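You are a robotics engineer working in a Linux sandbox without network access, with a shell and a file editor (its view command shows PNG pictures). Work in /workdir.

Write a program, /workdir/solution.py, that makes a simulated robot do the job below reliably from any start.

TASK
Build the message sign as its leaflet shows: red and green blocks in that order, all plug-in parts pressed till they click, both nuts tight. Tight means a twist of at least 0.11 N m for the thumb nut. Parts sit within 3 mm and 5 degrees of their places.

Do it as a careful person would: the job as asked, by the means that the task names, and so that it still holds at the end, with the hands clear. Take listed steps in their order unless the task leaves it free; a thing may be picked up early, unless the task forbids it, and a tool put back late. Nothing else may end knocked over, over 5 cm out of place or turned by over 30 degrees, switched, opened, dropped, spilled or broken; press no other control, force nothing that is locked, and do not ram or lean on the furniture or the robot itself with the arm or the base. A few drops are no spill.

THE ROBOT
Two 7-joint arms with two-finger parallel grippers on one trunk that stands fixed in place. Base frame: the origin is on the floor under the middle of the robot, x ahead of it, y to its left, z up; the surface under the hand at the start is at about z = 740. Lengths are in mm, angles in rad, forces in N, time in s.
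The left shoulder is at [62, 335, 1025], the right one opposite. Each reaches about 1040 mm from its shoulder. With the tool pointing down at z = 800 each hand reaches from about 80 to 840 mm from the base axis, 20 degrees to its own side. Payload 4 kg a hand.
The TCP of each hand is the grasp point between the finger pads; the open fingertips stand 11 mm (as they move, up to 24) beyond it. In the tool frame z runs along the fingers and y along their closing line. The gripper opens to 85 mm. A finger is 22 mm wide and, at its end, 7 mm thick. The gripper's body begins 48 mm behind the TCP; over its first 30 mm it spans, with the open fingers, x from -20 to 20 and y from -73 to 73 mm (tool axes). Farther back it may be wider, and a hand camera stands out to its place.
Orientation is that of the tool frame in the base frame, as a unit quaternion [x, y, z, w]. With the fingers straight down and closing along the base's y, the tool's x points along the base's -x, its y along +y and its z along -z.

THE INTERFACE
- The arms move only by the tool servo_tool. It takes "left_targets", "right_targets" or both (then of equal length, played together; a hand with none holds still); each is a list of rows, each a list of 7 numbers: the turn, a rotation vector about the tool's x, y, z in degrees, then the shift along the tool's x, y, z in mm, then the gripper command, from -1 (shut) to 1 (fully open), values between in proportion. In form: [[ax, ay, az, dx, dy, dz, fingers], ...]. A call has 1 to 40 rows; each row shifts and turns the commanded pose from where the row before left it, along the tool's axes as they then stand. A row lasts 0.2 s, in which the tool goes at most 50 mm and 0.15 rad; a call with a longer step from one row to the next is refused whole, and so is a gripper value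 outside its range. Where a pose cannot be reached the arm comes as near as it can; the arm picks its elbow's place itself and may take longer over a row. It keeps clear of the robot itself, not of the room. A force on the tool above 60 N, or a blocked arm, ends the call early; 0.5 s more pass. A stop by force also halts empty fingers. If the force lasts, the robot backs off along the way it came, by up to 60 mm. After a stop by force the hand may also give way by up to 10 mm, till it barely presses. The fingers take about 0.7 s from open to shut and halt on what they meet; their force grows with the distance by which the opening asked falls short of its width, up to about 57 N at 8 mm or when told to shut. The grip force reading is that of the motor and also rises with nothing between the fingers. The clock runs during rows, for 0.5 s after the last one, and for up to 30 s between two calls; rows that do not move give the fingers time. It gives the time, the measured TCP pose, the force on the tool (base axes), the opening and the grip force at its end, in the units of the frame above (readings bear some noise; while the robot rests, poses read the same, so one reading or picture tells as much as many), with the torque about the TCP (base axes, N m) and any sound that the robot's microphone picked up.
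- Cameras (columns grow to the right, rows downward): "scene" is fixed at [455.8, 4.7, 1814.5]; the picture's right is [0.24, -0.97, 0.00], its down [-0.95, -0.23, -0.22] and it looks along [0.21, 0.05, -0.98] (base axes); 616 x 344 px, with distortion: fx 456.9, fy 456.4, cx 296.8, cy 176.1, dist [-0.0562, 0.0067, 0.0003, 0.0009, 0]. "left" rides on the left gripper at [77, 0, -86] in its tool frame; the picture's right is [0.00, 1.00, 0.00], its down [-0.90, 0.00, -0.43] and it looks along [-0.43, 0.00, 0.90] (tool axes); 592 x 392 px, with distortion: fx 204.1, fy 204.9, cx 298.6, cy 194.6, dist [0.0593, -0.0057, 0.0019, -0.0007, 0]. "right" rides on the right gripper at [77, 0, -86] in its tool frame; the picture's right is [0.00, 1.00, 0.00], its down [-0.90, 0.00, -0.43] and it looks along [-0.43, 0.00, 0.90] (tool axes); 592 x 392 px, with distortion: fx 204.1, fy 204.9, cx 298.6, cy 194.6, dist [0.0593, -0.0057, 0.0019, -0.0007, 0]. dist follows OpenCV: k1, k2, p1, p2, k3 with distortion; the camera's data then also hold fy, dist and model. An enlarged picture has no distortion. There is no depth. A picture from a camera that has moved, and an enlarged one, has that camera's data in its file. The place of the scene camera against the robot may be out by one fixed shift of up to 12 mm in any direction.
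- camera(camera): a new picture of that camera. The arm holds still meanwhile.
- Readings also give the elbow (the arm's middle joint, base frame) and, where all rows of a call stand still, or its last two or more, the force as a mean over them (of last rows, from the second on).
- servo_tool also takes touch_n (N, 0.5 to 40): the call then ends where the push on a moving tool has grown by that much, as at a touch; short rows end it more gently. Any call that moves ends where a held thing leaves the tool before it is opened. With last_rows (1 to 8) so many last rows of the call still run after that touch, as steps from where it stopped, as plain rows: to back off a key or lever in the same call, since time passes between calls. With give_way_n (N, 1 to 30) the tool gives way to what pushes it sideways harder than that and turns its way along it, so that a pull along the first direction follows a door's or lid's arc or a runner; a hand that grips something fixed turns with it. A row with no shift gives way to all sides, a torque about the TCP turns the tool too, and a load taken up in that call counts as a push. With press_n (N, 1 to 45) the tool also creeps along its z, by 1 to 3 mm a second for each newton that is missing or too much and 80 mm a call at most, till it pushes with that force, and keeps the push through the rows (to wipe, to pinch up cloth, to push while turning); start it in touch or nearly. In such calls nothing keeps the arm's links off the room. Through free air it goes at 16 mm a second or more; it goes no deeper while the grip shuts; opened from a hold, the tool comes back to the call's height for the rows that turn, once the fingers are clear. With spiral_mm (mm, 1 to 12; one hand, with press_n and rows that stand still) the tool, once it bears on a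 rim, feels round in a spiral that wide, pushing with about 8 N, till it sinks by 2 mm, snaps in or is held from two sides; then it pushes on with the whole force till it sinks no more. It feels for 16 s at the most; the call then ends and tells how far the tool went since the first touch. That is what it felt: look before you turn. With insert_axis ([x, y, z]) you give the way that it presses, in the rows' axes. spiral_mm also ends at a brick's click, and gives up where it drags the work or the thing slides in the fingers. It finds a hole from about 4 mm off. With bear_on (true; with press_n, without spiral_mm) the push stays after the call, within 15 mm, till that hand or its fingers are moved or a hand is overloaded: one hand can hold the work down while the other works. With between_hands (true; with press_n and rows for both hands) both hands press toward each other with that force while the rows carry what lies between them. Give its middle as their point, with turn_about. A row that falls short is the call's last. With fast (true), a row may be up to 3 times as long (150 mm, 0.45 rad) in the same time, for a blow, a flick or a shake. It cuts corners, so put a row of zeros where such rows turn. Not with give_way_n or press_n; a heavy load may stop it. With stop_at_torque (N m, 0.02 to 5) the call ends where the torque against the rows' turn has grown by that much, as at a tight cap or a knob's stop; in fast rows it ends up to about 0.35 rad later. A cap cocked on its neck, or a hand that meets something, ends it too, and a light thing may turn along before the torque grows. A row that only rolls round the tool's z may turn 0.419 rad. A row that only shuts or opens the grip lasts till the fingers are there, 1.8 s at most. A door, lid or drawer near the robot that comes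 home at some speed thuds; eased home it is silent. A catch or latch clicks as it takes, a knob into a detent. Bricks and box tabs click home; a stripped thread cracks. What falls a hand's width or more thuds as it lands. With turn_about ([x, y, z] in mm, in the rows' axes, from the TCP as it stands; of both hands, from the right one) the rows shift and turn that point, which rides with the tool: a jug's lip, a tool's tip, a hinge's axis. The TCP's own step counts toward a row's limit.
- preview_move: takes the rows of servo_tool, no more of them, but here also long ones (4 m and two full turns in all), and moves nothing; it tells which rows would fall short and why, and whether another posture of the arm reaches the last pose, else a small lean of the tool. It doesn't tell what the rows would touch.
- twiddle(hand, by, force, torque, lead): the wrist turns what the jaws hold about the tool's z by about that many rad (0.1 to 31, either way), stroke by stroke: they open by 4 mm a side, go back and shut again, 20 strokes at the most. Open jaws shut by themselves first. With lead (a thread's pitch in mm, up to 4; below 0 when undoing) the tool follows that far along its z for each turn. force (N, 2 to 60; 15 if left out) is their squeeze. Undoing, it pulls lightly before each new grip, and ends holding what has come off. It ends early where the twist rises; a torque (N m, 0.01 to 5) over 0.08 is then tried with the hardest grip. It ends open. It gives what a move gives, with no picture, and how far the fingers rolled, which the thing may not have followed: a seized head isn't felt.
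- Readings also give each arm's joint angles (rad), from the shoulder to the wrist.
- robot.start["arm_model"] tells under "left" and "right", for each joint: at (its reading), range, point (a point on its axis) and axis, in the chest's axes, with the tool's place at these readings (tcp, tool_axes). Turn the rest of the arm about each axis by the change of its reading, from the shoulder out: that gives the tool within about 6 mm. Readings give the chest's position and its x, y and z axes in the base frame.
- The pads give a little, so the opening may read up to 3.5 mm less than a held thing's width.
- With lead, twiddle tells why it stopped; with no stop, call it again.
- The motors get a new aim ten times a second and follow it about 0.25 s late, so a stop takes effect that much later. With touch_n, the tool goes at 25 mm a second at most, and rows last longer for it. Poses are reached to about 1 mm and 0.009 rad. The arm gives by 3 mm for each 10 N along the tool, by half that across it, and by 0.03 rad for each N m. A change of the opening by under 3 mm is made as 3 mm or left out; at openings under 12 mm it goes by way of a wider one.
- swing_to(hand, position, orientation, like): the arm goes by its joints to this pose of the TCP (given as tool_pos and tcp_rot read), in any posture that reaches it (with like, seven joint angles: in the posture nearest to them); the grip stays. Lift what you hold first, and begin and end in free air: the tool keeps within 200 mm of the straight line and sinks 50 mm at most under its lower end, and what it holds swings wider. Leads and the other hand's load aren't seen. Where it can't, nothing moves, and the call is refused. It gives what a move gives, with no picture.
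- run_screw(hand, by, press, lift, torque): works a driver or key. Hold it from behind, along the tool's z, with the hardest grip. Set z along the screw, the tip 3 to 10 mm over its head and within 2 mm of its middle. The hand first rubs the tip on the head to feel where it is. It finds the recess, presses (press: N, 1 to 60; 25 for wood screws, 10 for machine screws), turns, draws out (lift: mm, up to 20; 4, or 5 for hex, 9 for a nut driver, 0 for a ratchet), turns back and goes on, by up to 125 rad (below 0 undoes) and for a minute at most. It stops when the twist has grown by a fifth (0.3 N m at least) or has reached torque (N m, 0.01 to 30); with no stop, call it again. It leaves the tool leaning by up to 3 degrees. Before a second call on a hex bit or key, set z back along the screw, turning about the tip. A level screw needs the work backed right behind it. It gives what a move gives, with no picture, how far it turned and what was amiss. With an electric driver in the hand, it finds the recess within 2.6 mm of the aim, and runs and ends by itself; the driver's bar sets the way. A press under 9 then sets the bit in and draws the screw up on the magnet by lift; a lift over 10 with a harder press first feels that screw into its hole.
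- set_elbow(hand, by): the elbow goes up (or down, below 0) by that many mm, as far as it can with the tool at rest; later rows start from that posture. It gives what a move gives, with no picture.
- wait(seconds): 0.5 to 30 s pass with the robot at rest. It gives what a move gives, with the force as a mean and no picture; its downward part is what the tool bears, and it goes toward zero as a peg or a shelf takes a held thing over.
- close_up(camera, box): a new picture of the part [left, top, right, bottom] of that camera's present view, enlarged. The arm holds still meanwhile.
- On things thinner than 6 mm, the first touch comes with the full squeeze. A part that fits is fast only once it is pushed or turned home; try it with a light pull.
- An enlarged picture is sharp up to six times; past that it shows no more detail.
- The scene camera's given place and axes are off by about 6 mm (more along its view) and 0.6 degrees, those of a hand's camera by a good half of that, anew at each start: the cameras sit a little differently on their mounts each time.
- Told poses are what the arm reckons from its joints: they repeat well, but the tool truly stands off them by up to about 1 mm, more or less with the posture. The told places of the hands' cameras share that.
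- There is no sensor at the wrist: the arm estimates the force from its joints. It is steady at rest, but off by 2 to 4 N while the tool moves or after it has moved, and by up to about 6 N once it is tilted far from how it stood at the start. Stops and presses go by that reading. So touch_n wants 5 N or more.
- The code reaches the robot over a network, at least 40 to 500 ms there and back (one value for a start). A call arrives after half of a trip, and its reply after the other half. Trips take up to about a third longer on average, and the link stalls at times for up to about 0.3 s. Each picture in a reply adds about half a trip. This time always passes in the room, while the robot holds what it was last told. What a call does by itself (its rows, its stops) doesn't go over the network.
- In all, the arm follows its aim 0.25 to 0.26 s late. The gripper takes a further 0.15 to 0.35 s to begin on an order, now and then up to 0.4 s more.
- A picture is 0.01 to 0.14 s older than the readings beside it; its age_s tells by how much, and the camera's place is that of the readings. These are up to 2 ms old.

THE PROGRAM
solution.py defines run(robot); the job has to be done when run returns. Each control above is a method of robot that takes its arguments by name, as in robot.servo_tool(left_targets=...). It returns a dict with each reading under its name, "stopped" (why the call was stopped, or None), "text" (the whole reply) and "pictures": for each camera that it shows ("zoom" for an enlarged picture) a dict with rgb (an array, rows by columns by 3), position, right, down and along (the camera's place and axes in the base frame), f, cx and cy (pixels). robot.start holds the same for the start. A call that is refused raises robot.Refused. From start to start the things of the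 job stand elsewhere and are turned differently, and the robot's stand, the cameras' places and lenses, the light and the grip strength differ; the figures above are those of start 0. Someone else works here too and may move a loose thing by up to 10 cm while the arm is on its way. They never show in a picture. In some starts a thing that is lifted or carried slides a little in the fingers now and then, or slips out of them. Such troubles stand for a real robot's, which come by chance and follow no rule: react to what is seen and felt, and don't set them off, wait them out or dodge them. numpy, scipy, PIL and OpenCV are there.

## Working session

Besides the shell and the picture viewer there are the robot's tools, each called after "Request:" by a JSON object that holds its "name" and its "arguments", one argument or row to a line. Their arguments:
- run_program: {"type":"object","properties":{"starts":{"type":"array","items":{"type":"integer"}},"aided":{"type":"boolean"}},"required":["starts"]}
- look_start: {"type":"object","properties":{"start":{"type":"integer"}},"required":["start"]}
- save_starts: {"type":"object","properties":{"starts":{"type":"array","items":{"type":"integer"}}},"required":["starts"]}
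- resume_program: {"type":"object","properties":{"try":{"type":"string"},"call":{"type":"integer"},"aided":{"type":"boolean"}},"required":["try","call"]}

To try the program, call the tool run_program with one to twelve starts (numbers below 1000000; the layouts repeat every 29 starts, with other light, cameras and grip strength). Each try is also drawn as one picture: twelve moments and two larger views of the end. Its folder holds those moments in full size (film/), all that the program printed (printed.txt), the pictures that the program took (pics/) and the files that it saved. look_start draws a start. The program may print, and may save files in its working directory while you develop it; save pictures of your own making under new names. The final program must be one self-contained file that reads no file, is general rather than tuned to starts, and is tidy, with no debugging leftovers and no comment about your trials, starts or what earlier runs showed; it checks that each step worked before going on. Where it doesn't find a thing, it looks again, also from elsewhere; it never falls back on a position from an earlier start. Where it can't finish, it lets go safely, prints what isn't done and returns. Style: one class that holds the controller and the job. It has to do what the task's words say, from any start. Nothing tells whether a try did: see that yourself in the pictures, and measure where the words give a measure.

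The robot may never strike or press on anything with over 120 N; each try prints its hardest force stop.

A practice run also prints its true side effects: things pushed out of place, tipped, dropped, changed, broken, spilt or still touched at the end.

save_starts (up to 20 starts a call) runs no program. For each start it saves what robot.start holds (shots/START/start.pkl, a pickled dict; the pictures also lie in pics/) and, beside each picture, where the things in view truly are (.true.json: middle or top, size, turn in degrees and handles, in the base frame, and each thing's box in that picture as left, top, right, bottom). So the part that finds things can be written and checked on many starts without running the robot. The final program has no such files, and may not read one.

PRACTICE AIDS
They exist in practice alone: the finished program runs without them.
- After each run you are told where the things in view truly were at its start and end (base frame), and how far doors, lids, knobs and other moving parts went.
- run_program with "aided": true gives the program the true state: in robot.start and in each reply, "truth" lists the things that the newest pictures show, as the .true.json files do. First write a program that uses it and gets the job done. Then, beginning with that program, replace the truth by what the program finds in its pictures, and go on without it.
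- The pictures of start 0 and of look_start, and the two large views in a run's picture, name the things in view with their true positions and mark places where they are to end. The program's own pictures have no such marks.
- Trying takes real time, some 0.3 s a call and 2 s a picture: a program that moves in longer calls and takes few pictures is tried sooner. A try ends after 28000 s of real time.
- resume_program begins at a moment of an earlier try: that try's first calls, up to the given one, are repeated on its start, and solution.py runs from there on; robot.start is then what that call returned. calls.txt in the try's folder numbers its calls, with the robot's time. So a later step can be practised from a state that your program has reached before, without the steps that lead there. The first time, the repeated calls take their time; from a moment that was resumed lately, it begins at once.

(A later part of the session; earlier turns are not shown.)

Request:
{"name": "run_program", "arguments": {
  "starts": [143,144,145,146,147,148,149,150,151,152,153,154]
}}

```text
start 143: the program ran to its end; ended at 1339 s after 597 calls; force stops 0; side effects: none; picture: runs/075_start143/film.png
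truly, at the start (base frame, mm): sign back plate middle [667.0, 99.0, 764.0], turned -82.0 degrees; driver board middle [535.0, 316.0, 758.0], turned -90.0 degrees; sign surround middle [483.0, -176.0, 752.0], turned -93.0 degrees; sign window middle [782.0, 277.0, 755.0], turned -88.0 degrees; sign bezel middle [817.0, -121.0, 756.0], turned -92.0 degrees; green dot matrix block middle [874.0, 303.0, 747.0], turned 163.0 degrees; red dot matrix block middle [629.0, 423.0, 747.0], turned 147.0 degrees; red dot matrix block middle [570.0, -49.0, 747.0], turned 20.0 degrees; green dot matrix block middle [561.0, 46.0, 747.0], turned 119.0 degrees; red dot matrix block middle [703.0, 382.0, 747.0], turned 21.0 degrees; red dot matrix block middle [618.0, 338.0, 747.0], turned -11.0 degrees; controller card middle [479.0, 85.0, 747.0], turned -111.0 degrees; buzzer middle [636.0, -224.0, 748.0], turned 91.0 degrees; thumb nut middle [805.0, -376.0, 747.0], turned -34.0 degrees; thumb nut middle [699.0, -275.0, 747.0], turned -171.0 degrees; buzzer holder middle [690.0, -220.0, 745.0], turned -90.0 degrees
truly, at the end (base frame, mm): sign back plate middle [666.0, 85.0, 764.0], turned -96.0 degrees; driver board middle [667.0, 85.0, 756.0], turned -96.0 degrees; sign surround middle [666.0, 85.0, 760.0], turned -96.0 degrees; sign window middle [666.0, 85.0, 773.0], turned -96.0 degrees; sign bezel middle [666.0, 85.0, 777.0], turned -96.0 degrees; green dot matrix block middle [665.0, 66.0, 762.0], turned 84.0 degrees; red dot matrix block middle [657.0, -11.0, 762.0], turned 84.0 degrees; red dot matrix block middle [672.0, 143.0, 762.0], turned -96.0 degrees; green dot matrix block middle [676.0, 182.0, 762.0], turned 84.0 degrees; red dot matrix block middle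 [661.0, 27.0, 762.0], turned -96.0 degrees; red dot matrix block middle [669.0, 104.0, 762.0], turned -96.0 degrees; controller card middle [653.0, -46.0, 762.0], turned -96.0 degrees; buzzer middle [680.0, 216.0, 762.0], turned 26.0 degrees; thumb nut middle [650.0, -72.0, 787.0], turned -48.0 degrees; thumb nut middle [682.0, 242.0, 787.0], turned -167.0 degrees; power lead middle [619.0, -475.0, 743.0]
SHORT right stopped in row 4 (right hand): the held thing left the tool; the commanded pose is now the measured one [ 149.64 -233.86    0.03] 0.34091720085986993 189 [0.049, 0.846, -0.229, 1.307, 0.323, 0.764, -0.389] [374.0, -320.1, 1305.0] [0.0, -0.5, -2.8] ['stopped in row 4 (right hand): the held thing left the tool; the commanded pose is now the measured one']
Trouble: the thumb nut slipped.
The sign is built.

start 144: the program ran to its end; ended at 1483 s after 643 calls; force stops 0; side effects: none; picture: runs/075_start144/film.png
truly, at the start (base frame, mm): sign back plate middle [739.0, 103.0, 764.0], turned -91.0 degrees; driver board middle [569.0, 243.0, 758.0], turned -99.0 degrees; sign surround middle [580.0, -115.0, 752.0], turned -90.0 degrees; sign window middle [836.0, 304.0, 755.0], turned -94.0 degrees; sign bezel middle [837.0, -138.0, 756.0], turned -92.0 degrees; green dot matrix block middle [740.0, 456.0, 747.0], turned -118.0 degrees; red dot matrix block middle [666.0, 227.0, 747.0], turned -85.0 degrees; red dot matrix block middle [709.0, -377.0, 747.0], turned -6.0 degrees; green dot matrix block middle [553.0, -331.0, 747.0], turned 104.0 degrees; red dot matrix block middle [664.0, 400.0, 747.0], turned -99.0 degrees; red dot matrix block middle [748.0, 361.0, 747.0], turned -6.0 degrees; controller card middle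 [654.0, -141.0, 747.0], turned 123.0 degrees; buzzer middle [762.0, -271.0, 748.0], turned -58.0 degrees; thumb nut middle [675.0, -316.0, 747.0], turned 84.0 degrees; thumb nut middle [763.0, -352.0, 747.0], turned 114.0 degrees; parts rest middle [569.0, 243.0, 747.0], turned -99.0 degrees
truly, at the end (base frame, mm): sign back plate middle [650.0, 88.0, 764.0], turned -90.0 degrees; driver board middle [650.0, 88.0, 756.0], turned -90.0 degrees; sign surround middle [650.0, 88.0, 760.0], turned -90.0 degrees; sign window middle [650.0, 88.0, 773.0], turned -90.0 degrees; sign bezel middle [650.0, 88.0, 777.0], turned -90.0 degrees; green dot matrix block middle [650.0, 185.0, 762.0], turned 90.0 degrees; red dot matrix block middle [650.0, 146.0, 762.0], turned -90.0 degrees; red dot matrix block middle [650.0, -9.0, 762.0], turned 90.0 degrees; green dot matrix block middle [650.0, 68.0, 762.0], turned 90.0 degrees; red dot matrix block middle [650.0, 29.0, 762.0], turned 90.0 degrees; red dot matrix block middle [650.0, 107.0, 762.0], turned -90.0 degrees; controller card middle [650.0, -44.0, 762.0], turned -91.0 degrees; buzzer middle [650.0, 220.0, 762.0], turned -118.0 degrees; thumb nut middle [650.0, 246.0, 787.0], turned 86.0 degrees; thumb nut middle [650.0, -70.0, 787.0], turned 111.0 degrees; power lead middle [669.0, -475.0, 743.0]
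Trouble: the fingers missed the controller card.
The sign is built.

start 145: the program ran to its end; ended at 1219 s after 584 calls; force stops 0; side effects: none; picture: runs/075_start145/film.png
truly, at the start (base frame, mm): sign back plate middle [665.0, -13.0, 764.0], turned -83.0 degrees; driver board middle [503.0, 236.0, 758.0], turned -92.0 degrees; sign surround middle [488.0, -163.0, 752.0], turned -90.0 degrees; sign window middle [791.0, 254.0, 755.0], turned -100.0 degrees; sign bezel middle [784.0, -171.0, 756.0], turned -90.0 degrees; green dot matrix block middle [595.0, 409.0, 747.0], turned 109.0 degrees; red dot matrix block middle [676.0, 381.0, 747.0], turned -37.0 degrees; red dot matrix block middle [570.0, -224.0, 747.0], turned -148.0 degrees; green dot matrix block middle [603.0, -322.0, 747.0], turned -35.0 degrees; red dot matrix block middle [600.0, 216.0, 747.0], turned -115.0 degrees; red dot matrix block middle [631.0, 282.0, 747.0], turned -91.0 degrees; controller card middle [543.0, -418.0, 747.0], turned 74.0 degrees; buzzer middle [548.0, -4.0, 748.0], turned 95.0 degrees; thumb nut middle [854.0, -69.0, 747.0], turned 180.0 degrees; thumb nut middle [692.0, -428.0, 747.0], turned -108.0 degrees; parts rest middle [503.0, 236.0, 747.0], turned -92.0 degrees
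truly, at the end (base frame, mm): sign back plate middle [646.0, -27.0, 764.0], turned -84.0 degrees; driver board middle [646.0, -28.0, 756.0], turned -84.0 degrees; sign surround middle [646.0, -27.0, 760.0], turned -84.0 degrees; sign window middle [646.0, -28.0, 773.0], turned -84.0 degrees; sign bezel middle [646.0, -27.0, 777.0], turned -84.0 degrees; green dot matrix block middle [636.0, 69.0, 762.0], turned 96.0 degrees; red dot matrix block middle [656.0, -124.0, 762.0], turned 96.0 degrees; red dot matrix block middle [644.0, -8.0, 762.0], turned -84.0 degrees; green dot matrix block middle [648.0, -47.0, 762.0], turned 96.0 degrees; red dot matrix block middle [640.0, 30.0, 762.0], turned 96.0 degrees; red dot matrix block middle [652.0, -85.0, 762.0], turned -84.0 degrees; buzzer middle [632.0, 104.0, 762.0], turned 40.0 degrees; thumb nut middle [629.0, 130.0, 787.0], turned 167.0 degrees; thumb nut middle [662.0, -185.0, 787.0], turned -81.0 degrees; power lead middle [619.0, -525.0, 743.0]; power plug middle [714.0, -477.0, 747.0], turned -90.0 degrees
The sign is built.

start 146: the program ran to its end; ended at 1109 s after 517 calls; force stops 0; side effects: none; picture: runs/075_start146/film.png
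truly, at the start (base frame, mm): sign back plate middle [591.0, -10.0, 764.0], turned 91.0 degrees; driver board middle [415.0, 173.0, 758.0], turned -89.0 degrees; sign surround middle [418.0, -205.0, 752.0], turned -87.0 degrees; sign window middle [689.0, 183.0, 755.0], turned -88.0 degrees; sign bezel middle [697.0, -195.0, 756.0], turned -84.0 degrees; green dot matrix block middle [610.0, 346.0, 747.0], turned 27.0 degrees; red dot matrix block middle [522.0, 249.0, 747.0], turned -91.0 degrees; red dot matrix block middle [579.0, -254.0, 747.0], turned -63.0 degrees; green dot matrix block middle [507.0, -130.0, 747.0], turned -73.0 degrees; red dot matrix block middle [588.0, 269.0, 747.0], turned -3.0 degrees; red dot matrix block middle [506.0, 332.0, 747.0], turned -38.0 degrees; controller card middle [581.0, -468.0, 747.0], turned -169.0 degrees; buzzer middle [488.0, -201.0, 748.0], turned -1.0 degrees; thumb nut middle [643.0, -463.0, 747.0], turned -72.0 degrees; thumb nut middle [494.0, -373.0, 747.0], turned -87.0 degrees; buzzer holder middle [590.0, -320.0, 745.0], turned -90.0 degrees
truly, at the end (base frame, mm): sign back plate middle [584.0, -7.0, 764.0], turned 91.0 degrees; driver board middle [584.0, -6.0, 756.0], turned -89.0 degrees; sign surround middle [418.0, -205.0, 752.0], turned -87.0 degrees; sign window middle [689.0, 183.0, 755.0], turned -88.0 degrees; sign bezel middle [697.0, -195.0, 756.0], turned -84.0 degrees; green dot matrix block middle [584.0, -26.0, 762.0], turned -90.0 degrees; red dot matrix block middle [583.0, 52.0, 762.0], turned -89.0 degrees; red dot matrix block middle [583.0, 13.0, 762.0], turned 91.0 degrees; green dot matrix block middle [583.0, 91.0, 762.0], turned -89.0 degrees; red dot matrix block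 middle [559.0, -131.0, 755.0], turned -89.0 degrees; red dot matrix block middle [584.0, -64.0, 762.0], turned -89.0 degrees; controller card middle [581.0, -468.0, 747.0], turned -169.0 degrees; buzzer middle [488.0, -201.0, 748.0], turned -1.0 degrees; thumb nut middle [643.0, -463.0, 747.0], turned -72.0 degrees; thumb nut middle [494.0, -373.0, 747.0], turned -87.0 degrees; power lead middle [519.0, -575.0, 743.0]
Trouble: the fingers missed the red block.
SHORT left stopped in row 3 (left hand): the held thing left the tool; the commanded pose is now the measured one [ -8.6  346.66   0.24] 69.72213555039717 45 [-0.166, 0.791, -0.52, 1.491, 0.442, 0.981, -0.143] [351.9, 384.9, 1322.9] [1.7, 0.0, 0.1] ['stopped in row 3 (left hand): the held thing left the tool; the commanded pose is now the measured one']
Trouble: the red block slipped.
SHORT left stopped in row 1 (left hand): the held thing left the tool; the commanded pose is now the measured one [-0.08  0.25 -0.28] 0.09316589171819735 39 [0.525, 1.199, -0.637, 0.693, 0.592, 1.386, 0.607] [401.1, 140.0, 1181.0] [3.0, -1.3, -1.3] ['stopped in row 1 (left hand): the held thing left the tool; the commanded pose is now the measured one']
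Trouble: the red block slipped.
Trouble: the red block is not where it was seen.
Trouble: there is no room to work.
Trouble: there is no room to work.
Trouble: the red block is not where it was seen.
Trouble: the red block is not where it was seen.
Trouble: the red block is not where it was seen.
Stopped. Not fitted: red block, buzzer, controller card, surround, window, bezel, thumb nut, thumb nut.

start 147: the program ran to its end; ended at 1423 s after 617 calls; force stops 0; side effects: none; picture: runs/075_start147/film.png
truly, at the start (base frame, mm): sign back plate middle [644.0, 0.0, 764.0], turned -90.0 degrees; driver board middle [466.0, 205.0, 758.0], turned -96.0 degrees; sign surround middle [480.0, -215.0, 752.0], turned -90.0 degrees; sign window middle [728.0, 175.0, 755.0], turned -90.0 degrees; sign bezel middle [732.0, -195.0, 756.0], turned -91.0 degrees; green dot matrix block middle [627.0, 279.0, 747.0], turned -174.0 degrees; red dot matrix block middle [598.0, 342.0, 747.0], turned 55.0 degrees; red dot matrix block middle [413.0, -233.0, 747.0], turned 79.0 degrees; green dot matrix block middle [453.0, -470.0, 747.0], turned 97.0 degrees; red dot matrix block middle [563.0, 225.0, 747.0], turned 1.0 degrees; red dot matrix block middle [631.0, 209.0, 747.0], turned -5.0 degrees; controller card middle [559.0, -336.0, 747.0], turned 83.0 degrees; buzzer middle [700.0, -450.0, 748.0], turned 150.0 degrees; thumb nut middle [544.0, -133.0, 747.0], turned -177.0 degrees; thumb nut middle [631.0, -267.0, 747.0], turned -143.0 degrees; parts rest middle [466.0, 205.0, 747.0], turned -96.0 degrees
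truly, at the end (base frame, mm): sign back plate middle [643.0, 0.0, 764.0], turned -90.0 degrees; driver board middle [643.0, 0.0, 756.0], turned -90.0 degrees; sign surround middle [643.0, -1.0, 760.0], turned -90.0 degrees; sign window middle [643.0, 0.0, 773.0], turned -90.0 degrees; sign bezel middle [643.0, 0.0, 777.0], turned -90.0 degrees; green dot matrix block middle [643.0, 97.0, 762.0], turned 90.0 degrees; red dot matrix block middle [643.0, -97.0, 762.0], turned 90.0 degrees; red dot matrix block middle [643.0, -58.0, 762.0], turned 90.0 degrees; green dot matrix block middle [643.0, -20.0, 762.0], turned -90.0 degrees; red dot matrix block middle [643.0, 58.0, 762.0], turned -90.0 degrees; red dot matrix block middle [643.0, 19.0, 762.0], turned 90.0 degrees; controller card middle [643.0, -132.0, 762.0], turned 90.0 degrees; thumb nut middle [643.0, 158.0, 787.0], turned -153.0 degrees; thumb nut middle [643.0, -158.0, 787.0], turned -137.0 degrees; power lead middle [569.0, -575.0, 743.0]; power plug middle [664.0, -527.0, 747.0], turned -90.0 degrees
SHORT right stopped in row 11 (right hand): the held thing left the tool; the commanded pose is now the measured one [-0.71  0.27 -0.43] 0.2031054849904415 120 [0.431, 0.895, -0.318, 1.187, 0.276, 1.101, -0.761] [359.1, -198.9, 1289.9] [1.8, -0.7, -0.3] ['stopped in row 11 (right hand): the held thing left the tool; the commanded pose is now the measured one']
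Trouble: the buzzer slipped.
Trouble: the fingers missed the thumb nut.
SHORT right stopped in row 2 (right hand): the held thing left the tool; the commanded pose is now the measured one [ 0.51  0.05 -0.12] 0.2398933321035838 155 [-0.051, 0.913, -0.309, 1.335, 0.304, 0.939, -0.321] [391.1, -353.0, 1283.1] [-0.6, -1.2, -2.1] ['stopped in row 2 (right hand): the held thing left the tool; the commanded pose is now the measured one']
Trouble: the thumb nut slipped.
The sign is built.

start 148: the program ran to its end; ended at 1411 s after 650 calls; force stops 0; side effects: none; picture: runs/075_start148/film.png
truly, at the start (base frame, mm): sign back plate middle [679.0, -19.0, 764.0], turned -93.0 degrees; driver board middle [501.0, 181.0, 758.0], turned -89.0 degrees; sign surround middle [490.0, -225.0, 752.0], turned -86.0 degrees; sign window middle [778.0, 191.0, 755.0], turned -90.0 degrees; sign bezel middle [777.0, -215.0, 756.0], turned -89.0 degrees; green dot matrix block middle [704.0, 281.0, 747.0], turned 80.0 degrees; red dot matrix block middle [575.0, 335.0, 747.0], turned -13.0 degrees; red dot matrix block middle [602.0, -336.0, 747.0], turned 34.0 degrees; green dot matrix block middle [699.0, -404.0, 747.0], turned -7.0 degrees; red dot matrix block middle [652.0, 341.0, 747.0], turned 83.0 degrees; red dot matrix block middle [589.0, 214.0, 747.0], turned 170.0 degrees; controller card middle [569.0, -109.0, 747.0], turned 69.0 degrees; buzzer middle [613.0, -58.0, 748.0], turned -6.0 degrees; thumb nut middle [620.0, -240.0, 747.0], turned -34.0 degrees; thumb nut middle [924.0, -262.0, 747.0], turned 99.0 degrees; parts rest middle [501.0, 181.0, 747.0], turned -89.0 degrees
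truly, at the end (base frame, mm): sign back plate middle [670.0, -19.0, 764.0], turned -84.0 degrees; driver board middle [671.0, -18.0, 756.0], turned -84.0 degrees; sign surround middle [671.0, -19.0, 760.0], turned -84.0 degrees; sign window middle [670.0, -19.0, 773.0], turned -84.0 degrees; sign bezel middle [670.0, -19.0, 777.0], turned -84.0 degrees; green dot matrix block middle [661.0, 78.0, 762.0], turned -84.0 degrees; red dot matrix block middle [676.0, -76.0, 762.0], turned 96.0 degrees; red dot matrix block middle [669.0, 1.0, 762.0], turned 96.0 degrees; green dot matrix block middle [673.0, -38.0, 762.0], turned 96.0 degrees; red dot matrix block middle [680.0, -115.0, 762.0], turned 96.0 degrees; red dot matrix block middle [665.0, 39.0, 762.0], turned 96.0 degrees; controller card middle [684.0, -150.0, 762.0], turned 95.0 degrees; buzzer middle [658.0, 113.0, 762.0], turned -60.0 degrees; thumb nut middle [655.0, 139.0, 787.0], turned -22.0 degrees; thumb nut middle [686.0, -176.0, 787.0], turned 93.0 degrees; power lead middle [619.0, -575.0, 743.0]
SHORT right stopped in row 2 (right hand): the held thing left the tool; the commanded pose is now the measured one [-0.36 -0.32  0.89] 0.1313080366502693 56 [0.037, 1.145, -0.197, 0.784, 0.368, 0.634, -0.293] [443.0, -322.0, 1199.9] [-1.1, 1.4, 0.1] ['stopped in row 2 (right hand): the held thing left the tool; the commanded pose is now the measured one']
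Trouble: the thumb nut slipped.
The sign is built.

start 149: the program ran to its end; ended at 1711 s after 700 calls; force stops 0; side effects: none; picture: runs/075_start149/film.png
truly, at the start (base frame, mm): sign back plate middle [649.0, -109.0, 764.0], turned -81.0 degrees; driver board middle [525.0, 106.0, 758.0], turned -87.0 degrees; sign surround middle [530.0, -315.0, 752.0], turned -90.0 degrees; sign window middle [805.0, 104.0, 755.0], turned -82.0 degrees; sign bezel middle [796.0, -359.0, 756.0], turned -81.0 degrees; green dot matrix block middle [607.0, 200.0, 747.0], turned -178.0 degrees; red dot matrix block middle [608.0, 112.0, 747.0], turned -109.0 degrees; red dot matrix block middle [627.0, -430.0, 747.0], turned -156.0 degrees; green dot matrix block middle [624.0, -330.0, 747.0], turned -61.0 degrees; red dot matrix block middle [695.0, 115.0, 747.0], turned -108.0 degrees; red dot matrix block middle [683.0, 215.0, 747.0], turned -76.0 degrees; controller card middle [570.0, -582.0, 747.0], turned 7.0 degrees; buzzer middle [499.0, -523.0, 748.0], turned 157.0 degrees; thumb nut middle [472.0, -434.0, 747.0], turned -83.0 degrees; thumb nut middle [669.0, -485.0, 747.0], turned -71.0 degrees; parts rest middle [525.0, 106.0, 747.0], turned -87.0 degrees
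truly, at the end (base frame, mm): sign back plate middle [652.0, -107.0, 764.0], turned -91.0 degrees; driver board middle [653.0, -107.0, 756.0], turned -91.0 degrees; sign surround middle [652.0, -107.0, 760.0], turned -91.0 degrees; sign window middle [652.0, -106.0, 773.0], turned -91.0 degrees; sign bezel middle [652.0, -107.0, 777.0], turned -91.0 degrees; green dot matrix block middle [655.0, -10.0, 762.0], turned 89.0 degrees; red dot matrix block middle [654.0, -49.0, 762.0], turned -91.0 degrees; red dot matrix block middle [653.0, -87.0, 762.0], turned -91.0 degrees; green dot matrix block middle [652.0, -126.0, 762.0], turned 89.0 degrees; red dot matrix block middle [652.0, -165.0, 762.0], turned -91.0 degrees; red dot matrix block middle [651.0, -204.0, 762.0], turned -91.0 degrees; thumb nut middle [655.0, 51.0, 787.0], turned -67.0 degrees; thumb nut middle [650.0, -265.0, 787.0], turned -45.0 degrees; power lead middle [619.0, -675.0, 743.0]; power supply middle [652.0, 650.0, 754.0], turned -93.0 degrees; buzzer holder middle [690.0, -420.0, 745.0], turned -90.0 degrees
Trouble: the green block is not where it was seen.
SHORT right  [-6.64 -1.67 -0.79] 0.8178675765776332 125 [-0.101, 0.96, -0.543, 1.23, 0.515, 1.091, 1.087] [400.2, -371.0, 1268.8] [0.4, -0.2, 0.4] []
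The sign is built.

start 150: the program ran to its end; ended at 1105 s after 480 calls; force stops 0; side effects: none; picture: runs/075_start150/film.png
truly, at the start (base frame, mm): sign back plate middle [570.0, 77.0, 764.0], turned -88.0 degrees; driver board middle [444.0, 245.0, 758.0], turned -89.0 degrees; sign surround middle [473.0, -174.0, 752.0], turned -88.0 degrees; sign window middle [719.0, 249.0, 755.0], turned -94.0 degrees; sign bezel middle [733.0, -135.0, 756.0], turned -87.0 degrees; green dot matrix block middle [531.0, 391.0, 747.0], turned -101.0 degrees; red dot matrix block middle [567.0, 296.0, 747.0], turned 107.0 degrees; red dot matrix block middle [679.0, -349.0, 747.0], turned 173.0 degrees; green dot matrix block middle [649.0, -133.0, 747.0], turned -58.0 degrees; red dot matrix block middle [593.0, 378.0, 747.0], turned 89.0 degrees; red dot matrix block middle [631.0, 295.0, 747.0], turned 69.0 degrees; controller card middle [573.0, -266.0, 747.0], turned 17.0 degrees; buzzer middle [577.0, -187.0, 748.0], turned -32.0 degrees; thumb nut middle [641.0, -297.0, 747.0], turned 96.0 degrees; thumb nut middle [581.0, -139.0, 747.0], turned 157.0 degrees; parts rest middle [444.0, 245.0, 747.0], turned -89.0 degrees
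truly, at the end (base frame, mm): sign back plate middle [570.0, 79.0, 764.0], turned -88.0 degrees; driver board middle [571.0, 79.0, 756.0], turned -88.0 degrees; sign surround middle [571.0, 79.0, 760.0], turned -88.0 degrees; sign window middle [570.0, 79.0, 773.0], turned -88.0 degrees; sign bezel middle [570.0, 78.0, 777.0], turned -88.0 degrees; green dot matrix block middle [568.0, 176.0, 762.0], turned 92.0 degrees; red dot matrix block middle [573.0, -18.0, 762.0], turned 92.0 degrees; red dot matrix block middle [572.0, 20.0, 762.0], turned -88.0 degrees; green dot matrix block middle [571.0, 59.0, 762.0], turned 92.0 degrees; red dot matrix block middle [570.0, 98.0, 762.0], turned -89.0 degrees; red dot matrix block middle [569.0, 137.0, 762.0], turned -88.0 degrees; buzzer middle [567.0, 211.0, 762.0], turned -119.0 degrees; thumb nut middle [575.0, -79.0, 787.0], turned 112.0 degrees; thumb nut middle [566.0, 237.0, 787.0], turned -160.0 degrees; power lead middle [569.0, -475.0, 743.0]; power plug middle [664.0, -523.0, 747.0], turned -90.0 degrees
The sign is built.

start 151: the program ran to its end; ended at 1286 s after 573 calls; force stops 0; side effects: none; picture: runs/075_start151/film.png
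truly, at the start (base frame, mm): sign back plate middle [538.0, -100.0, 764.0], turned -85.0 degrees; driver board middle [423.0, 68.0, 758.0], turned -81.0 degrees; sign surround middle [394.0, -294.0, 752.0], turned -97.0 degrees; sign window middle [748.0, 109.0, 755.0], turned -94.0 degrees; sign bezel middle [678.0, -285.0, 756.0], turned -88.0 degrees; green dot matrix block middle [521.0, 174.0, 747.0], turned -32.0 degrees; red dot matrix block middle [560.0, 288.0, 747.0], turned -139.0 degrees; red dot matrix block middle [570.0, -424.0, 747.0], turned -108.0 degrees; green dot matrix block middle [497.0, -402.0, 747.0], turned 121.0 degrees; red dot matrix block middle [658.0, 92.0, 747.0], turned 11.0 degrees; red dot matrix block middle [413.0, 323.0, 747.0], turned -49.0 degrees; controller card middle [658.0, -59.0, 747.0], turned -145.0 degrees; buzzer middle [610.0, -277.0, 748.0], turned -124.0 degrees; thumb nut middle [599.0, -486.0, 747.0], turned -8.0 degrees; thumb nut middle [408.0, -507.0, 747.0], turned -18.0 degrees; parts rest middle [423.0, 68.0, 747.0], turned -81.0 degrees
truly, at the end (base frame, mm): sign back plate middle [535.0, -100.0, 764.0], turned -84.0 degrees; driver board middle [535.0, -100.0, 756.0], turned -84.0 degrees; sign surround middle [535.0, -100.0, 760.0], turned -84.0 degrees; sign window middle [535.0, -100.0, 773.0], turned -84.0 degrees; sign bezel middle [535.0, -99.0, 777.0], turned -84.0 degrees; green dot matrix block middle [525.0, -4.0, 762.0], turned -84.0 degrees; red dot matrix block middle [533.0, -81.0, 762.0], turned 96.0 degrees; red dot matrix block middle [541.0, -158.0, 762.0], turned -84.0 degrees; green dot matrix block middle [537.0, -119.0, 762.0], turned -84.0 degrees; red dot matrix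 block middle [529.0, -42.0, 762.0], turned -84.0 degrees; red dot matrix block middle [544.0, -197.0, 762.0], turned -84.0 degrees; controller card middle [548.0, -231.0, 762.0], turned -84.0 degrees; buzzer middle [521.0, 31.0, 762.0], turned -28.0 degrees; thumb nut middle [519.0, 57.0, 787.0], turned 50.0 degrees; thumb nut middle [551.0, -257.0, 787.0], turned 32.0 degrees; power lead middle [519.0, -625.0, 743.0]
SHORT left  [ 3.01  2.64 -0.82] 0.1439310137370067 99 [0.476, 1.037, -0.548, 1.065, 0.503, 1.159, 0.478] [383.0, 170.0, 1242.0] [-0.2, 0.1, -0.6] []
SHORT right stopped in row 7 (right hand): the held thing left the tool; the commanded pose is now the measured one [ -27.58 -178.03   -0.34] 104.32922153122642 204 [-0.195, 0.616, -0.333, 1.782, 0.274, 0.791, -0.424] [296.1, -381.8, 1370.1] [-0.3, 1.1, 0.7] ['stopped in row 7 (right hand): the held thing left the tool; the commanded pose is now the measured one']
Trouble: the green block slipped.
SHORT right stopped in row 6 (right hand): the held thing left the tool; the commanded pose is now the measured one [-0.28  0.15 -0.21] 0.2424215751245927 213 [-0.159, 0.845, -0.806, 1.567, 0.679, 1.026, 0.829] [365.8, -386.2, 1308.0] [0.0, 1.6, 0.5] ['stopped in row 6 (right hand): the held thing left the tool; the commanded pose is now the measured one']
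Trouble: the red block slipped.
The sign is built.

start 152: the program ran to its end; ended at 1323 s after 553 calls; force stops 0; side effects: none; picture: runs/075_start152/film.png
truly, at the start (base frame, mm): sign back plate middle [653.0, 20.0, 764.0], turned 80.0 degrees; driver board middle [520.0, 204.0, 758.0], turned -92.0 degrees; sign surround middle [520.0, -186.0, 752.0], turned -85.0 degrees; sign window middle [808.0, 233.0, 755.0], turned -79.0 degrees; sign bezel middle [778.0, -165.0, 756.0], turned -90.0 degrees; green dot matrix block middle [699.0, 286.0, 747.0], turned 159.0 degrees; red dot matrix block middle [616.0, 302.0, 747.0], turned -79.0 degrees; red dot matrix block middle [562.0, -419.0, 747.0], turned 52.0 degrees; green dot matrix block middle [889.0, -200.0, 747.0], turned 159.0 degrees; red dot matrix block middle [702.0, 362.0, 747.0], turned -73.0 degrees; red dot matrix block middle [638.0, 397.0, 747.0], turned -19.0 degrees; controller card middle [721.0, -385.0, 747.0], turned 146.0 degrees; buzzer middle [644.0, -218.0, 748.0], turned 101.0 degrees; thumb nut middle [721.0, -330.0, 747.0], turned -18.0 degrees; thumb nut middle [628.0, -295.0, 747.0], turned -137.0 degrees; parts rest middle [520.0, 204.0, 747.0], turned -92.0 degrees
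truly, at the end (base frame, mm): sign back plate middle [652.0, 20.0, 764.0], turned 79.0 degrees; driver board middle [652.0, 20.0, 756.0], turned -101.0 degrees; sign surround middle [651.0, 20.0, 760.0], turned -101.0 degrees; sign window middle [652.0, 20.0, 773.0], turned -101.0 degrees; sign bezel middle [652.0, 20.0, 777.0], turned -101.0 degrees; green dot matrix block middle [669.0, 115.0, 762.0], turned 79.0 degrees; red dot matrix block middle [662.0, 77.0, 762.0], turned -101.0 degrees; red dot matrix block middle [641.0, -37.0, 762.0], turned 79.0 degrees; green dot matrix block middle [648.0, 1.0, 762.0], turned -101.0 degrees; red dot matrix block middle [655.0, 39.0, 762.0], turned -101.0 degrees; red dot matrix block middle [634.0, -75.0, 762.0], turned -101.0 degrees; thumb nut middle [623.0, -135.0, 787.0], turned -35.0 degrees; thumb nut middle [681.0, 175.0, 787.0], turned -148.0 degrees; power lead middle [619.0, -525.0, 743.0]; power plug middle [714.0, -477.0, 747.0], turned -90.0 degrees; power plug middle [714.0, -573.0, 747.0], turned -90.0 degrees
The sign is built.

start 153: the program ran to its end; ended at 1158 s after 543 calls; force stops 0; side effects: none; picture: runs/075_start153/film.png
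truly, at the start (base frame, mm): sign back plate middle [614.0, -93.0, 764.0], turned -90.0 degrees; driver board middle [507.0, 94.0, 758.0], turned -94.0 degrees; sign surround middle [530.0, -315.0, 752.0], turned -90.0 degrees; sign window middle [784.0, 50.0, 755.0], turned -83.0 degrees; sign bezel middle [776.0, -351.0, 756.0], turned -94.0 degrees; green dot matrix block middle [688.0, 172.0, 747.0], turned -103.0 degrees; red dot matrix block middle [611.0, 152.0, 747.0], turned 137.0 degrees; red dot matrix block middle [796.0, -560.0, 747.0], turned -4.0 degrees; green dot matrix block middle [623.0, -351.0, 747.0], turned -56.0 degrees; red dot matrix block middle [589.0, 249.0, 747.0], turned -100.0 degrees; red dot matrix block middle [682.0, 105.0, 747.0], turned -95.0 degrees; controller card middle [636.0, -486.0, 747.0], turned -66.0 degrees; buzzer middle [469.0, -287.0, 748.0], turned -29.0 degrees; thumb nut middle [858.0, -356.0, 747.0], turned -37.0 degrees; thumb nut middle [578.0, -556.0, 747.0], turned -163.0 degrees; parts rest middle [507.0, 94.0, 747.0], turned -94.0 degrees
truly, at the end (base frame, mm): sign back plate middle [614.0, -93.0, 764.0], turned -90.0 degrees; driver board middle [614.0, -93.0, 756.0], turned -90.0 degrees; sign surround middle [614.0, -93.0, 760.0], turned -90.0 degrees; sign window middle [614.0, -93.0, 773.0], turned -90.0 degrees; sign bezel middle [614.0, -93.0, 777.0], turned -91.0 degrees; green dot matrix block middle [614.0, 4.0, 762.0], turned -90.0 degrees; red dot matrix block middle [614.0, -74.0, 762.0], turned 90.0 degrees; red dot matrix block middle [613.0, -190.0, 762.0], turned 90.0 degrees; green dot matrix block middle [613.0, -112.0, 762.0], turned 89.0 degrees; red dot matrix block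 middle [613.0, -151.0, 762.0], turned -90.0 degrees; red dot matrix block middle [614.0, -35.0, 762.0], turned -90.0 degrees; controller card middle [613.0, -225.0, 762.0], turned 90.0 degrees; buzzer middle [615.0, 39.0, 762.0], turned 61.0 degrees; thumb nut middle [613.0, -251.0, 787.0], turned -61.0 degrees; thumb nut middle [615.0, 65.0, 787.0], turned -94.0 degrees; power lead middle [619.0, -675.0, 743.0]
The sign is built.

start 154: the program ran to its end; ended at 1516 s after 612 calls; force stops 0; side effects: none; picture: runs/075_start154/film.png
truly, at the start (base frame, mm): sign back plate middle [600.0, -137.0, 764.0], turned -90.0 degrees; driver board middle [480.0, 102.0, 758.0], turned -96.0 degrees; sign surround middle [499.0, -284.0, 752.0], turned -87.0 degrees; sign window middle [728.0, 75.0, 755.0], turned -90.0 degrees; sign bezel middle [735.0, -287.0, 756.0], turned -90.0 degrees; green dot matrix block middle [625.0, 76.0, 747.0], turned -111.0 degrees; red dot matrix block middle [576.0, 148.0, 747.0], turned -136.0 degrees; red dot matrix block middle [580.0, -432.0, 747.0], turned -154.0 degrees; green dot matrix block middle [517.0, -536.0, 747.0], turned -162.0 degrees; red dot matrix block middle [830.0, 156.0, 747.0], turned -109.0 degrees; red dot matrix block middle [636.0, 229.0, 747.0], turned 100.0 degrees; controller card middle [421.0, -305.0, 747.0], turned -84.0 degrees; buzzer middle [626.0, -503.0, 748.0], turned 2.0 degrees; thumb nut middle [696.0, -532.0, 747.0], turned 144.0 degrees; thumb nut middle [810.0, -403.0, 747.0], turned 116.0 degrees; parts rest middle [480.0, 102.0, 747.0], turned -96.0 degrees
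truly, at the end (base frame, mm): sign back plate middle [594.0, -133.0, 764.0], turned -92.0 degrees; driver board middle [595.0, -133.0, 756.0], turned -92.0 degrees; sign surround middle [594.0, -133.0, 760.0], turned -92.0 degrees; sign window middle [594.0, -133.0, 773.0], turned -92.0 degrees; sign bezel middle [594.0, -133.0, 777.0], turned -92.0 degrees; green dot matrix block middle [598.0, -36.0, 762.0], turned -93.0 degrees; red dot matrix block middle [596.0, -75.0, 762.0], turned 88.0 degrees; red dot matrix block middle [595.0, -114.0, 762.0], turned -92.0 degrees; green dot matrix block middle [594.0, -153.0, 762.0], turned -92.0 degrees; red dot matrix block middle [593.0, -191.0, 762.0], turned -92.0 degrees; red dot matrix block middle [592.0, -230.0, 762.0], turned 88.0 degrees; buzzer middle [599.0, -1.0, 762.0], turned 105.0 degrees; thumb nut middle [599.0, 25.0, 787.0], turned -168.0 degrees; thumb nut middle [590.0, -291.0, 787.0], turned 88.0 degrees; power supply middle [602.0, 650.0, 754.0], turned -93.0 degrees; power lead middle [569.0, -675.0, 743.0]
SHORT right  [-12.09   4.58  -2.89] 1.1581247261621381 181 [-0.216, 0.864, -0.607, 1.496, 0.557, 0.962, 0.995] [368.9, -404.0, 1301.2] [-0.2, -0.1, -1.2] []
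The sign is built.
```

```bash
cd /workdir; grep -v -E '^  (taken|held|press|sign|label)|^SHORT|^stock|^lower' runs/075_start146/log.txt | sed 's/np.float64//g' | cut -c1-210 | tail -n 62 | head -50; for s in 144 146 147; do grep -B7 -m1 'fingers missed' runs/075_start$s/log.txt | cut -c1-150; echo; done
```

```text
  locate green 0.82 1.0 [609.4 345.6 740.1] -153.17
pick green left 9.8 0 [ 0.1  0.2 -0.2] None
== step red -58 t 391 call 216
  locate red 0.81 1.0 [587.2 269.  740. ] 86.97
  locate red 0.84 1.0 [587.  268.9 740. ] 176.98
pick red left 10.0 0 [ 0.1 -0.4  0.1] None
  gap 0.0
Trouble: the fingers missed the red block.
== step red -58 t 434 call 250
  locate red 0.75 1.0 [505.4 332.3 740.1] 51.92
  locate red 0.87 1.0 [505.4 332.3 740.1] -38.07
pick red left 9.8 0 [0.2 0.3 0.1] None
== step red -96 t 480 call 275
  locate red 0.8 1.0 [578.7 365.7 740.1] 2.37
  locate red 0.83 1.0 [578.4 365.4 740. ] -177.64
pick red left 10.0 0 [ 0.2  0.1 -0. ] None
Trouble: the red block slipped.
  postures [('red', (1.04), [579.0, 325.0, 740.0]), ('overturned red', (0.46), [584.0, 330.0, 750.0]), ('toppled red', (0.4), [666.0, 277.0, 740.0])]
  FALLEN red 1.04 [579.5 324.8 740.1] 174.3 [-0.  0.] spot [582. 261.]
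== step red -96 t 563 call 317
  locate red 0.82 1.0 [579.6 324.5 740.2] 174.19
  locate red 0.86 1.0 [579.6 324.4 740. ] 174.21
pick red left 10.0 0 [ 0.3 -0.5 -0.4] None
  locate plate 0.55 0.89 [583.2  -5.7 740. ] 90.47
   settle [0.06 0.21 0.69] [ 0.22 -0.33 -0.04]
   settle [-1.04  0.21 -0.71] [-0.03  0.08 -0.12]
Trouble: the red block slipped.
  postures [('red', (0.36), [589.0, -88.0, 755.0]), ('overturned red', (0.53), [591.0, -35.0, 749.0]), ('toppled red', (0.55), [571.0, -129.0, 740.0])]
  FALLEN toppled red 0.55 [ 571.3 -128.5  740. ] 1.5 [-0.  0.] spot [ 577. -108.]
== step red -96 t 706 call 383
  locate red 0.08 0.14 [ 549.8 -126.7  740. ] 33.09
  locate red 0.07 0.15 [ 551.1 -136.2  740. ] -32.57
  locate red 0.35 0.3 [ 556.7 -128.   740. ] 17.76
Trouble: the red block is not where it was seen.
  postures [('red', (0.85), [564.0, -131.0, 750.0]), ('overturned red', (0.5), [560.0, -132.0, 740.0]), ('toppled red', (0.89), [546.0, -131.0, 742.0])]
  FALLEN toppled red 0.89 [ 545.6 -130.8  741.8] 1.4 [-36.1   0.6] spot [ 546. -132.]
Trouble: there is no room to work.
  postures [('red', (0.86), [564.0, -131.0, 750.0]), ('overturned red', (0.41), [587.0, -102.0, 740.0]), ('toppled red', (0.61), [649.0, -132.0, 744.0])]
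  FALLEN red 0.86 [ 563.6 -130.8  750.2] 0.2 [41.7  0.4] spot [ 546. -131.]
Trouble: there is no room to work.
  postures [('red', (0.53), [564.0, -131.0, 748.0]), ('overturned red', (0.58), [582.0, -35.0, 759.0]), ('toppled red', (0.49), [660.0, -233.0, 761.0])]
  FALLEN overturned red 0.58 [582.  -35.4 758.8] -90.3 [2.4 1.2] spot [ 564. -131.]
== step red -96 t 887 call 431
  locate red 0.05 0.07 [ 610.2 -633.1  740. ] 0.17
  locate red 0.04 0.05 [ 609.3 -633.3  740. ] 3.57
  locate red 0.05 0.05 [ 620.4 -613.   740. ] -3.36
Trouble: the red block is not where it was seen.
  postures [('red', (0.1), [566.0, -543.0, 740.0]), ('overturned red', (0.18), [497.0, -714.0, 740.0]), ('toppled red', (0.38), [715.0, -751.0, 740.0])]
  FALLEN toppled red 0.38 [ 715.1 -751.2  740. ] 1.4 [ 0. -0.] spot [ 611. -636.]
== step red -96 t 979 call 467
  taken 1.0 [-0.42 -0.24  0.  ] [-0.23  0.13 -0.04]
  held 1.0 [-0.04  0.06 -0.05] [-0.06  0.03  0.03] [1.0, 0.23, 0.65, 0.14]
  put red -0.2 0.3
  locate card 0.85 1.0 [ 654.1 -140.9  740. ] 123.31
  locate card 0.85 0.89 [ 654.3 -140.6  740. ] 123.38
pick card right 9.9 0 [-0.5 -0.5 -0.3] None
  gap 0.0
Trouble: the fingers missed the controller card.

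  press 33 True 32.3 [-7.3, 7.3] [-0.1  0.3 -1.3]
== step red -58 t 391 call 216
  locate red 0.81 1.0 [587.2 269.  740. ] 86.97
  label [0.26 0.98]
  locate red 0.84 1.0 [587.  268.9 740. ] 176.98
pick red left 10.0 0 [ 0.1 -0.4  0.1] None
  gap 0.0
Trouble: the fingers missed the red block.

lower bezel right [-0.12 -0.35  3.04] False False ends [2.9 3.1] [-0.19  0.14  0.01] [0.4, 0.6, 0.0]
  CHECK bezel 1.0 [-0.53  0.08 -1.07] [ 0.11  0.24 -0.04]
== step nut 158 t 840 call 487
  locate nut 0.82 0.7 [ 543.8 -132.1  739.9] -0.0
  locate nut 0.84 0.8 [ 545.4 -133.5  739.9] 0.0
pick nut left 10.0 0 [0.2 0.6 0.4] None
  gap 0.0
Trouble: the fingers missed the thumb nut.
```

```bash
cd /workdir && sed 's/np.float64//g' tmp/g4.out | sort | awk '{print}' | cut -c1-120 | awk '{ok=0; for(i=1;i<=NF;i++) if($i=="err"){e=$(i+1); s=$(i-1)}; if(e>3.5||s<0.72) print}'; wc -l tmp/g4.out
```

```text
052_start111/fall_75.pkl board 0.68 err 1.8 T (761.0, 5) [(0.68)] 34
052_start113/fall_73.pkl plate 1.01 err 20.5 T (764.0, 0) [(1.01)] 58
054_start113/fall_361.pkl toppled red 0.54 err 110.0 T (750.0, 0) [(0.18), (0.31), (0.54)] 55
054_start113/fall_375.pkl toppled red 0.56 err 123.3 T (750.0, 0) [(0.25), (0.37), (0.56)] 61
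054_start113/fall_79.pkl plate 0.84 err 20.5 T (764.0, 0) [(0.84)] 37
054_start116/fall_79.pkl plate 0.98 err 20.4 T (764.0, 0) [(0.98)] 32
055_start113/fall_328.pkl buzzer 0.35 err 168.9 T (749.0, 90) [(0.35), (0.24), (0.26)] 34
055_start113/fall_334.pkl buzzer 0.62 err 248.6 T (749.0, 90) [(0.62), (0.4), (0.55)] 28
055_start113/fall_343.pkl buzzer 0.65 err 398.8 T (749.0, 90) [(0.65), (0.4), (0.49)] 36
055_start113/fall_396.pkl buzzer 0.42 err 1.8 T (749.0, 90) [(0.42), (0.34), (0.39)] 41
055_start113/fall_431.pkl buzzer 0.51 err 405.3 T (749.0, 90) [(0.51), (0.29), (0.3)] 204
055_start113/fall_435.pkl buzzer 0.39 err 433.9 T (749.0, 90) [(0.39), (0.22), (0.27)] 223
055_start113/fall_466.pkl buzzer 0.47 err 335.1 T (749.0, 90) [(0.47), (0.31), (0.38)] 33
056_start101/fall_436.pkl window 0.55 err 143.6 T (762.0, 45) [(0.55)] 150
056_start101/fall_454.pkl window 0.64 err 139.0 T (758.0, 36) [(0.64)] 138
056_start101/fall_474.pkl window 0.61 err 138.7 T (760.0, 40) [(0.61)] 126
071_start132/fall_183.pkl nut 0.6 err 0.9 T (747.0, 0) [(0.6), (0.48), (0.41)] 24
071_start132/fall_22.pkl toppled buzzer 0.64 err 3.2 T (749.0, 90) [(0.47), (0.48), (0.64)] 26
073_start134/fall_416.pkl overturned green 0.72 err 47.6 T (762.0, 0) [(0.6), (0.72), (0.61)] 274
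88 tmp/g4.out
```

```bash
cd /workdir && python3 pic.py runs/075_start146 395 400 3 >/dev/null; ls runs/075_start146/pics | sed -n '1,2p;$p'; grep -n -E '^(38[3-9]|39[0-9]|40[0-5])\b' runs/075_start146/calls.txt | cut -c1-110 | head -24; cat pic.py
```

```text
000_left.json
000_left.png
564_zoom.png
383:383 705.8 s close_up
384:384 723.9 s servo_tool
385:385 725.3 s servo_tool
386:386 725.4 s close_up
387:387 726.6 s servo_tool
388:388 729.6 s servo_tool
389:389 730.3 s servo_tool
390:390 730.4 s close_up
391:391 731.6 s servo_tool
392:392 736.8 s servo_tool
393:393 737.6 s servo_tool
394:394 737.6 s close_up
395:395 739.6 s servo_tool
396:396 743.0 s servo_tool
397:397 743.0 s close_up
398:398 745.2 s servo_tool
399:399 745.2 s close_up
400:400 749.0 s servo_tool
401:401 749.1 s close_up
402:402 781.4 s servo_tool
403:403 781.4 s close_up
404:404 785.1 s servo_tool
405:405 785.1 s close_up
import glob,sys
def pics(run):
    calls=[int(l.split()[0]) for l in open(run+'/calls.txt') if 'close_up' in l]
    fs=sorted(glob.glob(run+'/pics/*zoom.png'),key=lambda f:int(f.split('/')[-1].split('_')[0]))
    return dict(zip(calls,fs)) if len(calls)==len(fs) else (print('MISMATCH',len(calls),len(fs)),dict(zip(calls[::-1],fs[::-1])))[1]
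if __name__=='__main__':
    from mont import mont
    P=pics(sys.argv[1]); a,b=int(sys.argv[2]),int(sys.argv[3]); ks=sorted(k for k in P if a<=k<=b); print(ks)
    n=int(sys.argv[4]) if sys.argv[4:] else 3
    mont([P[k] for k in ks],'tmp/m.png',n,1290//n)
```

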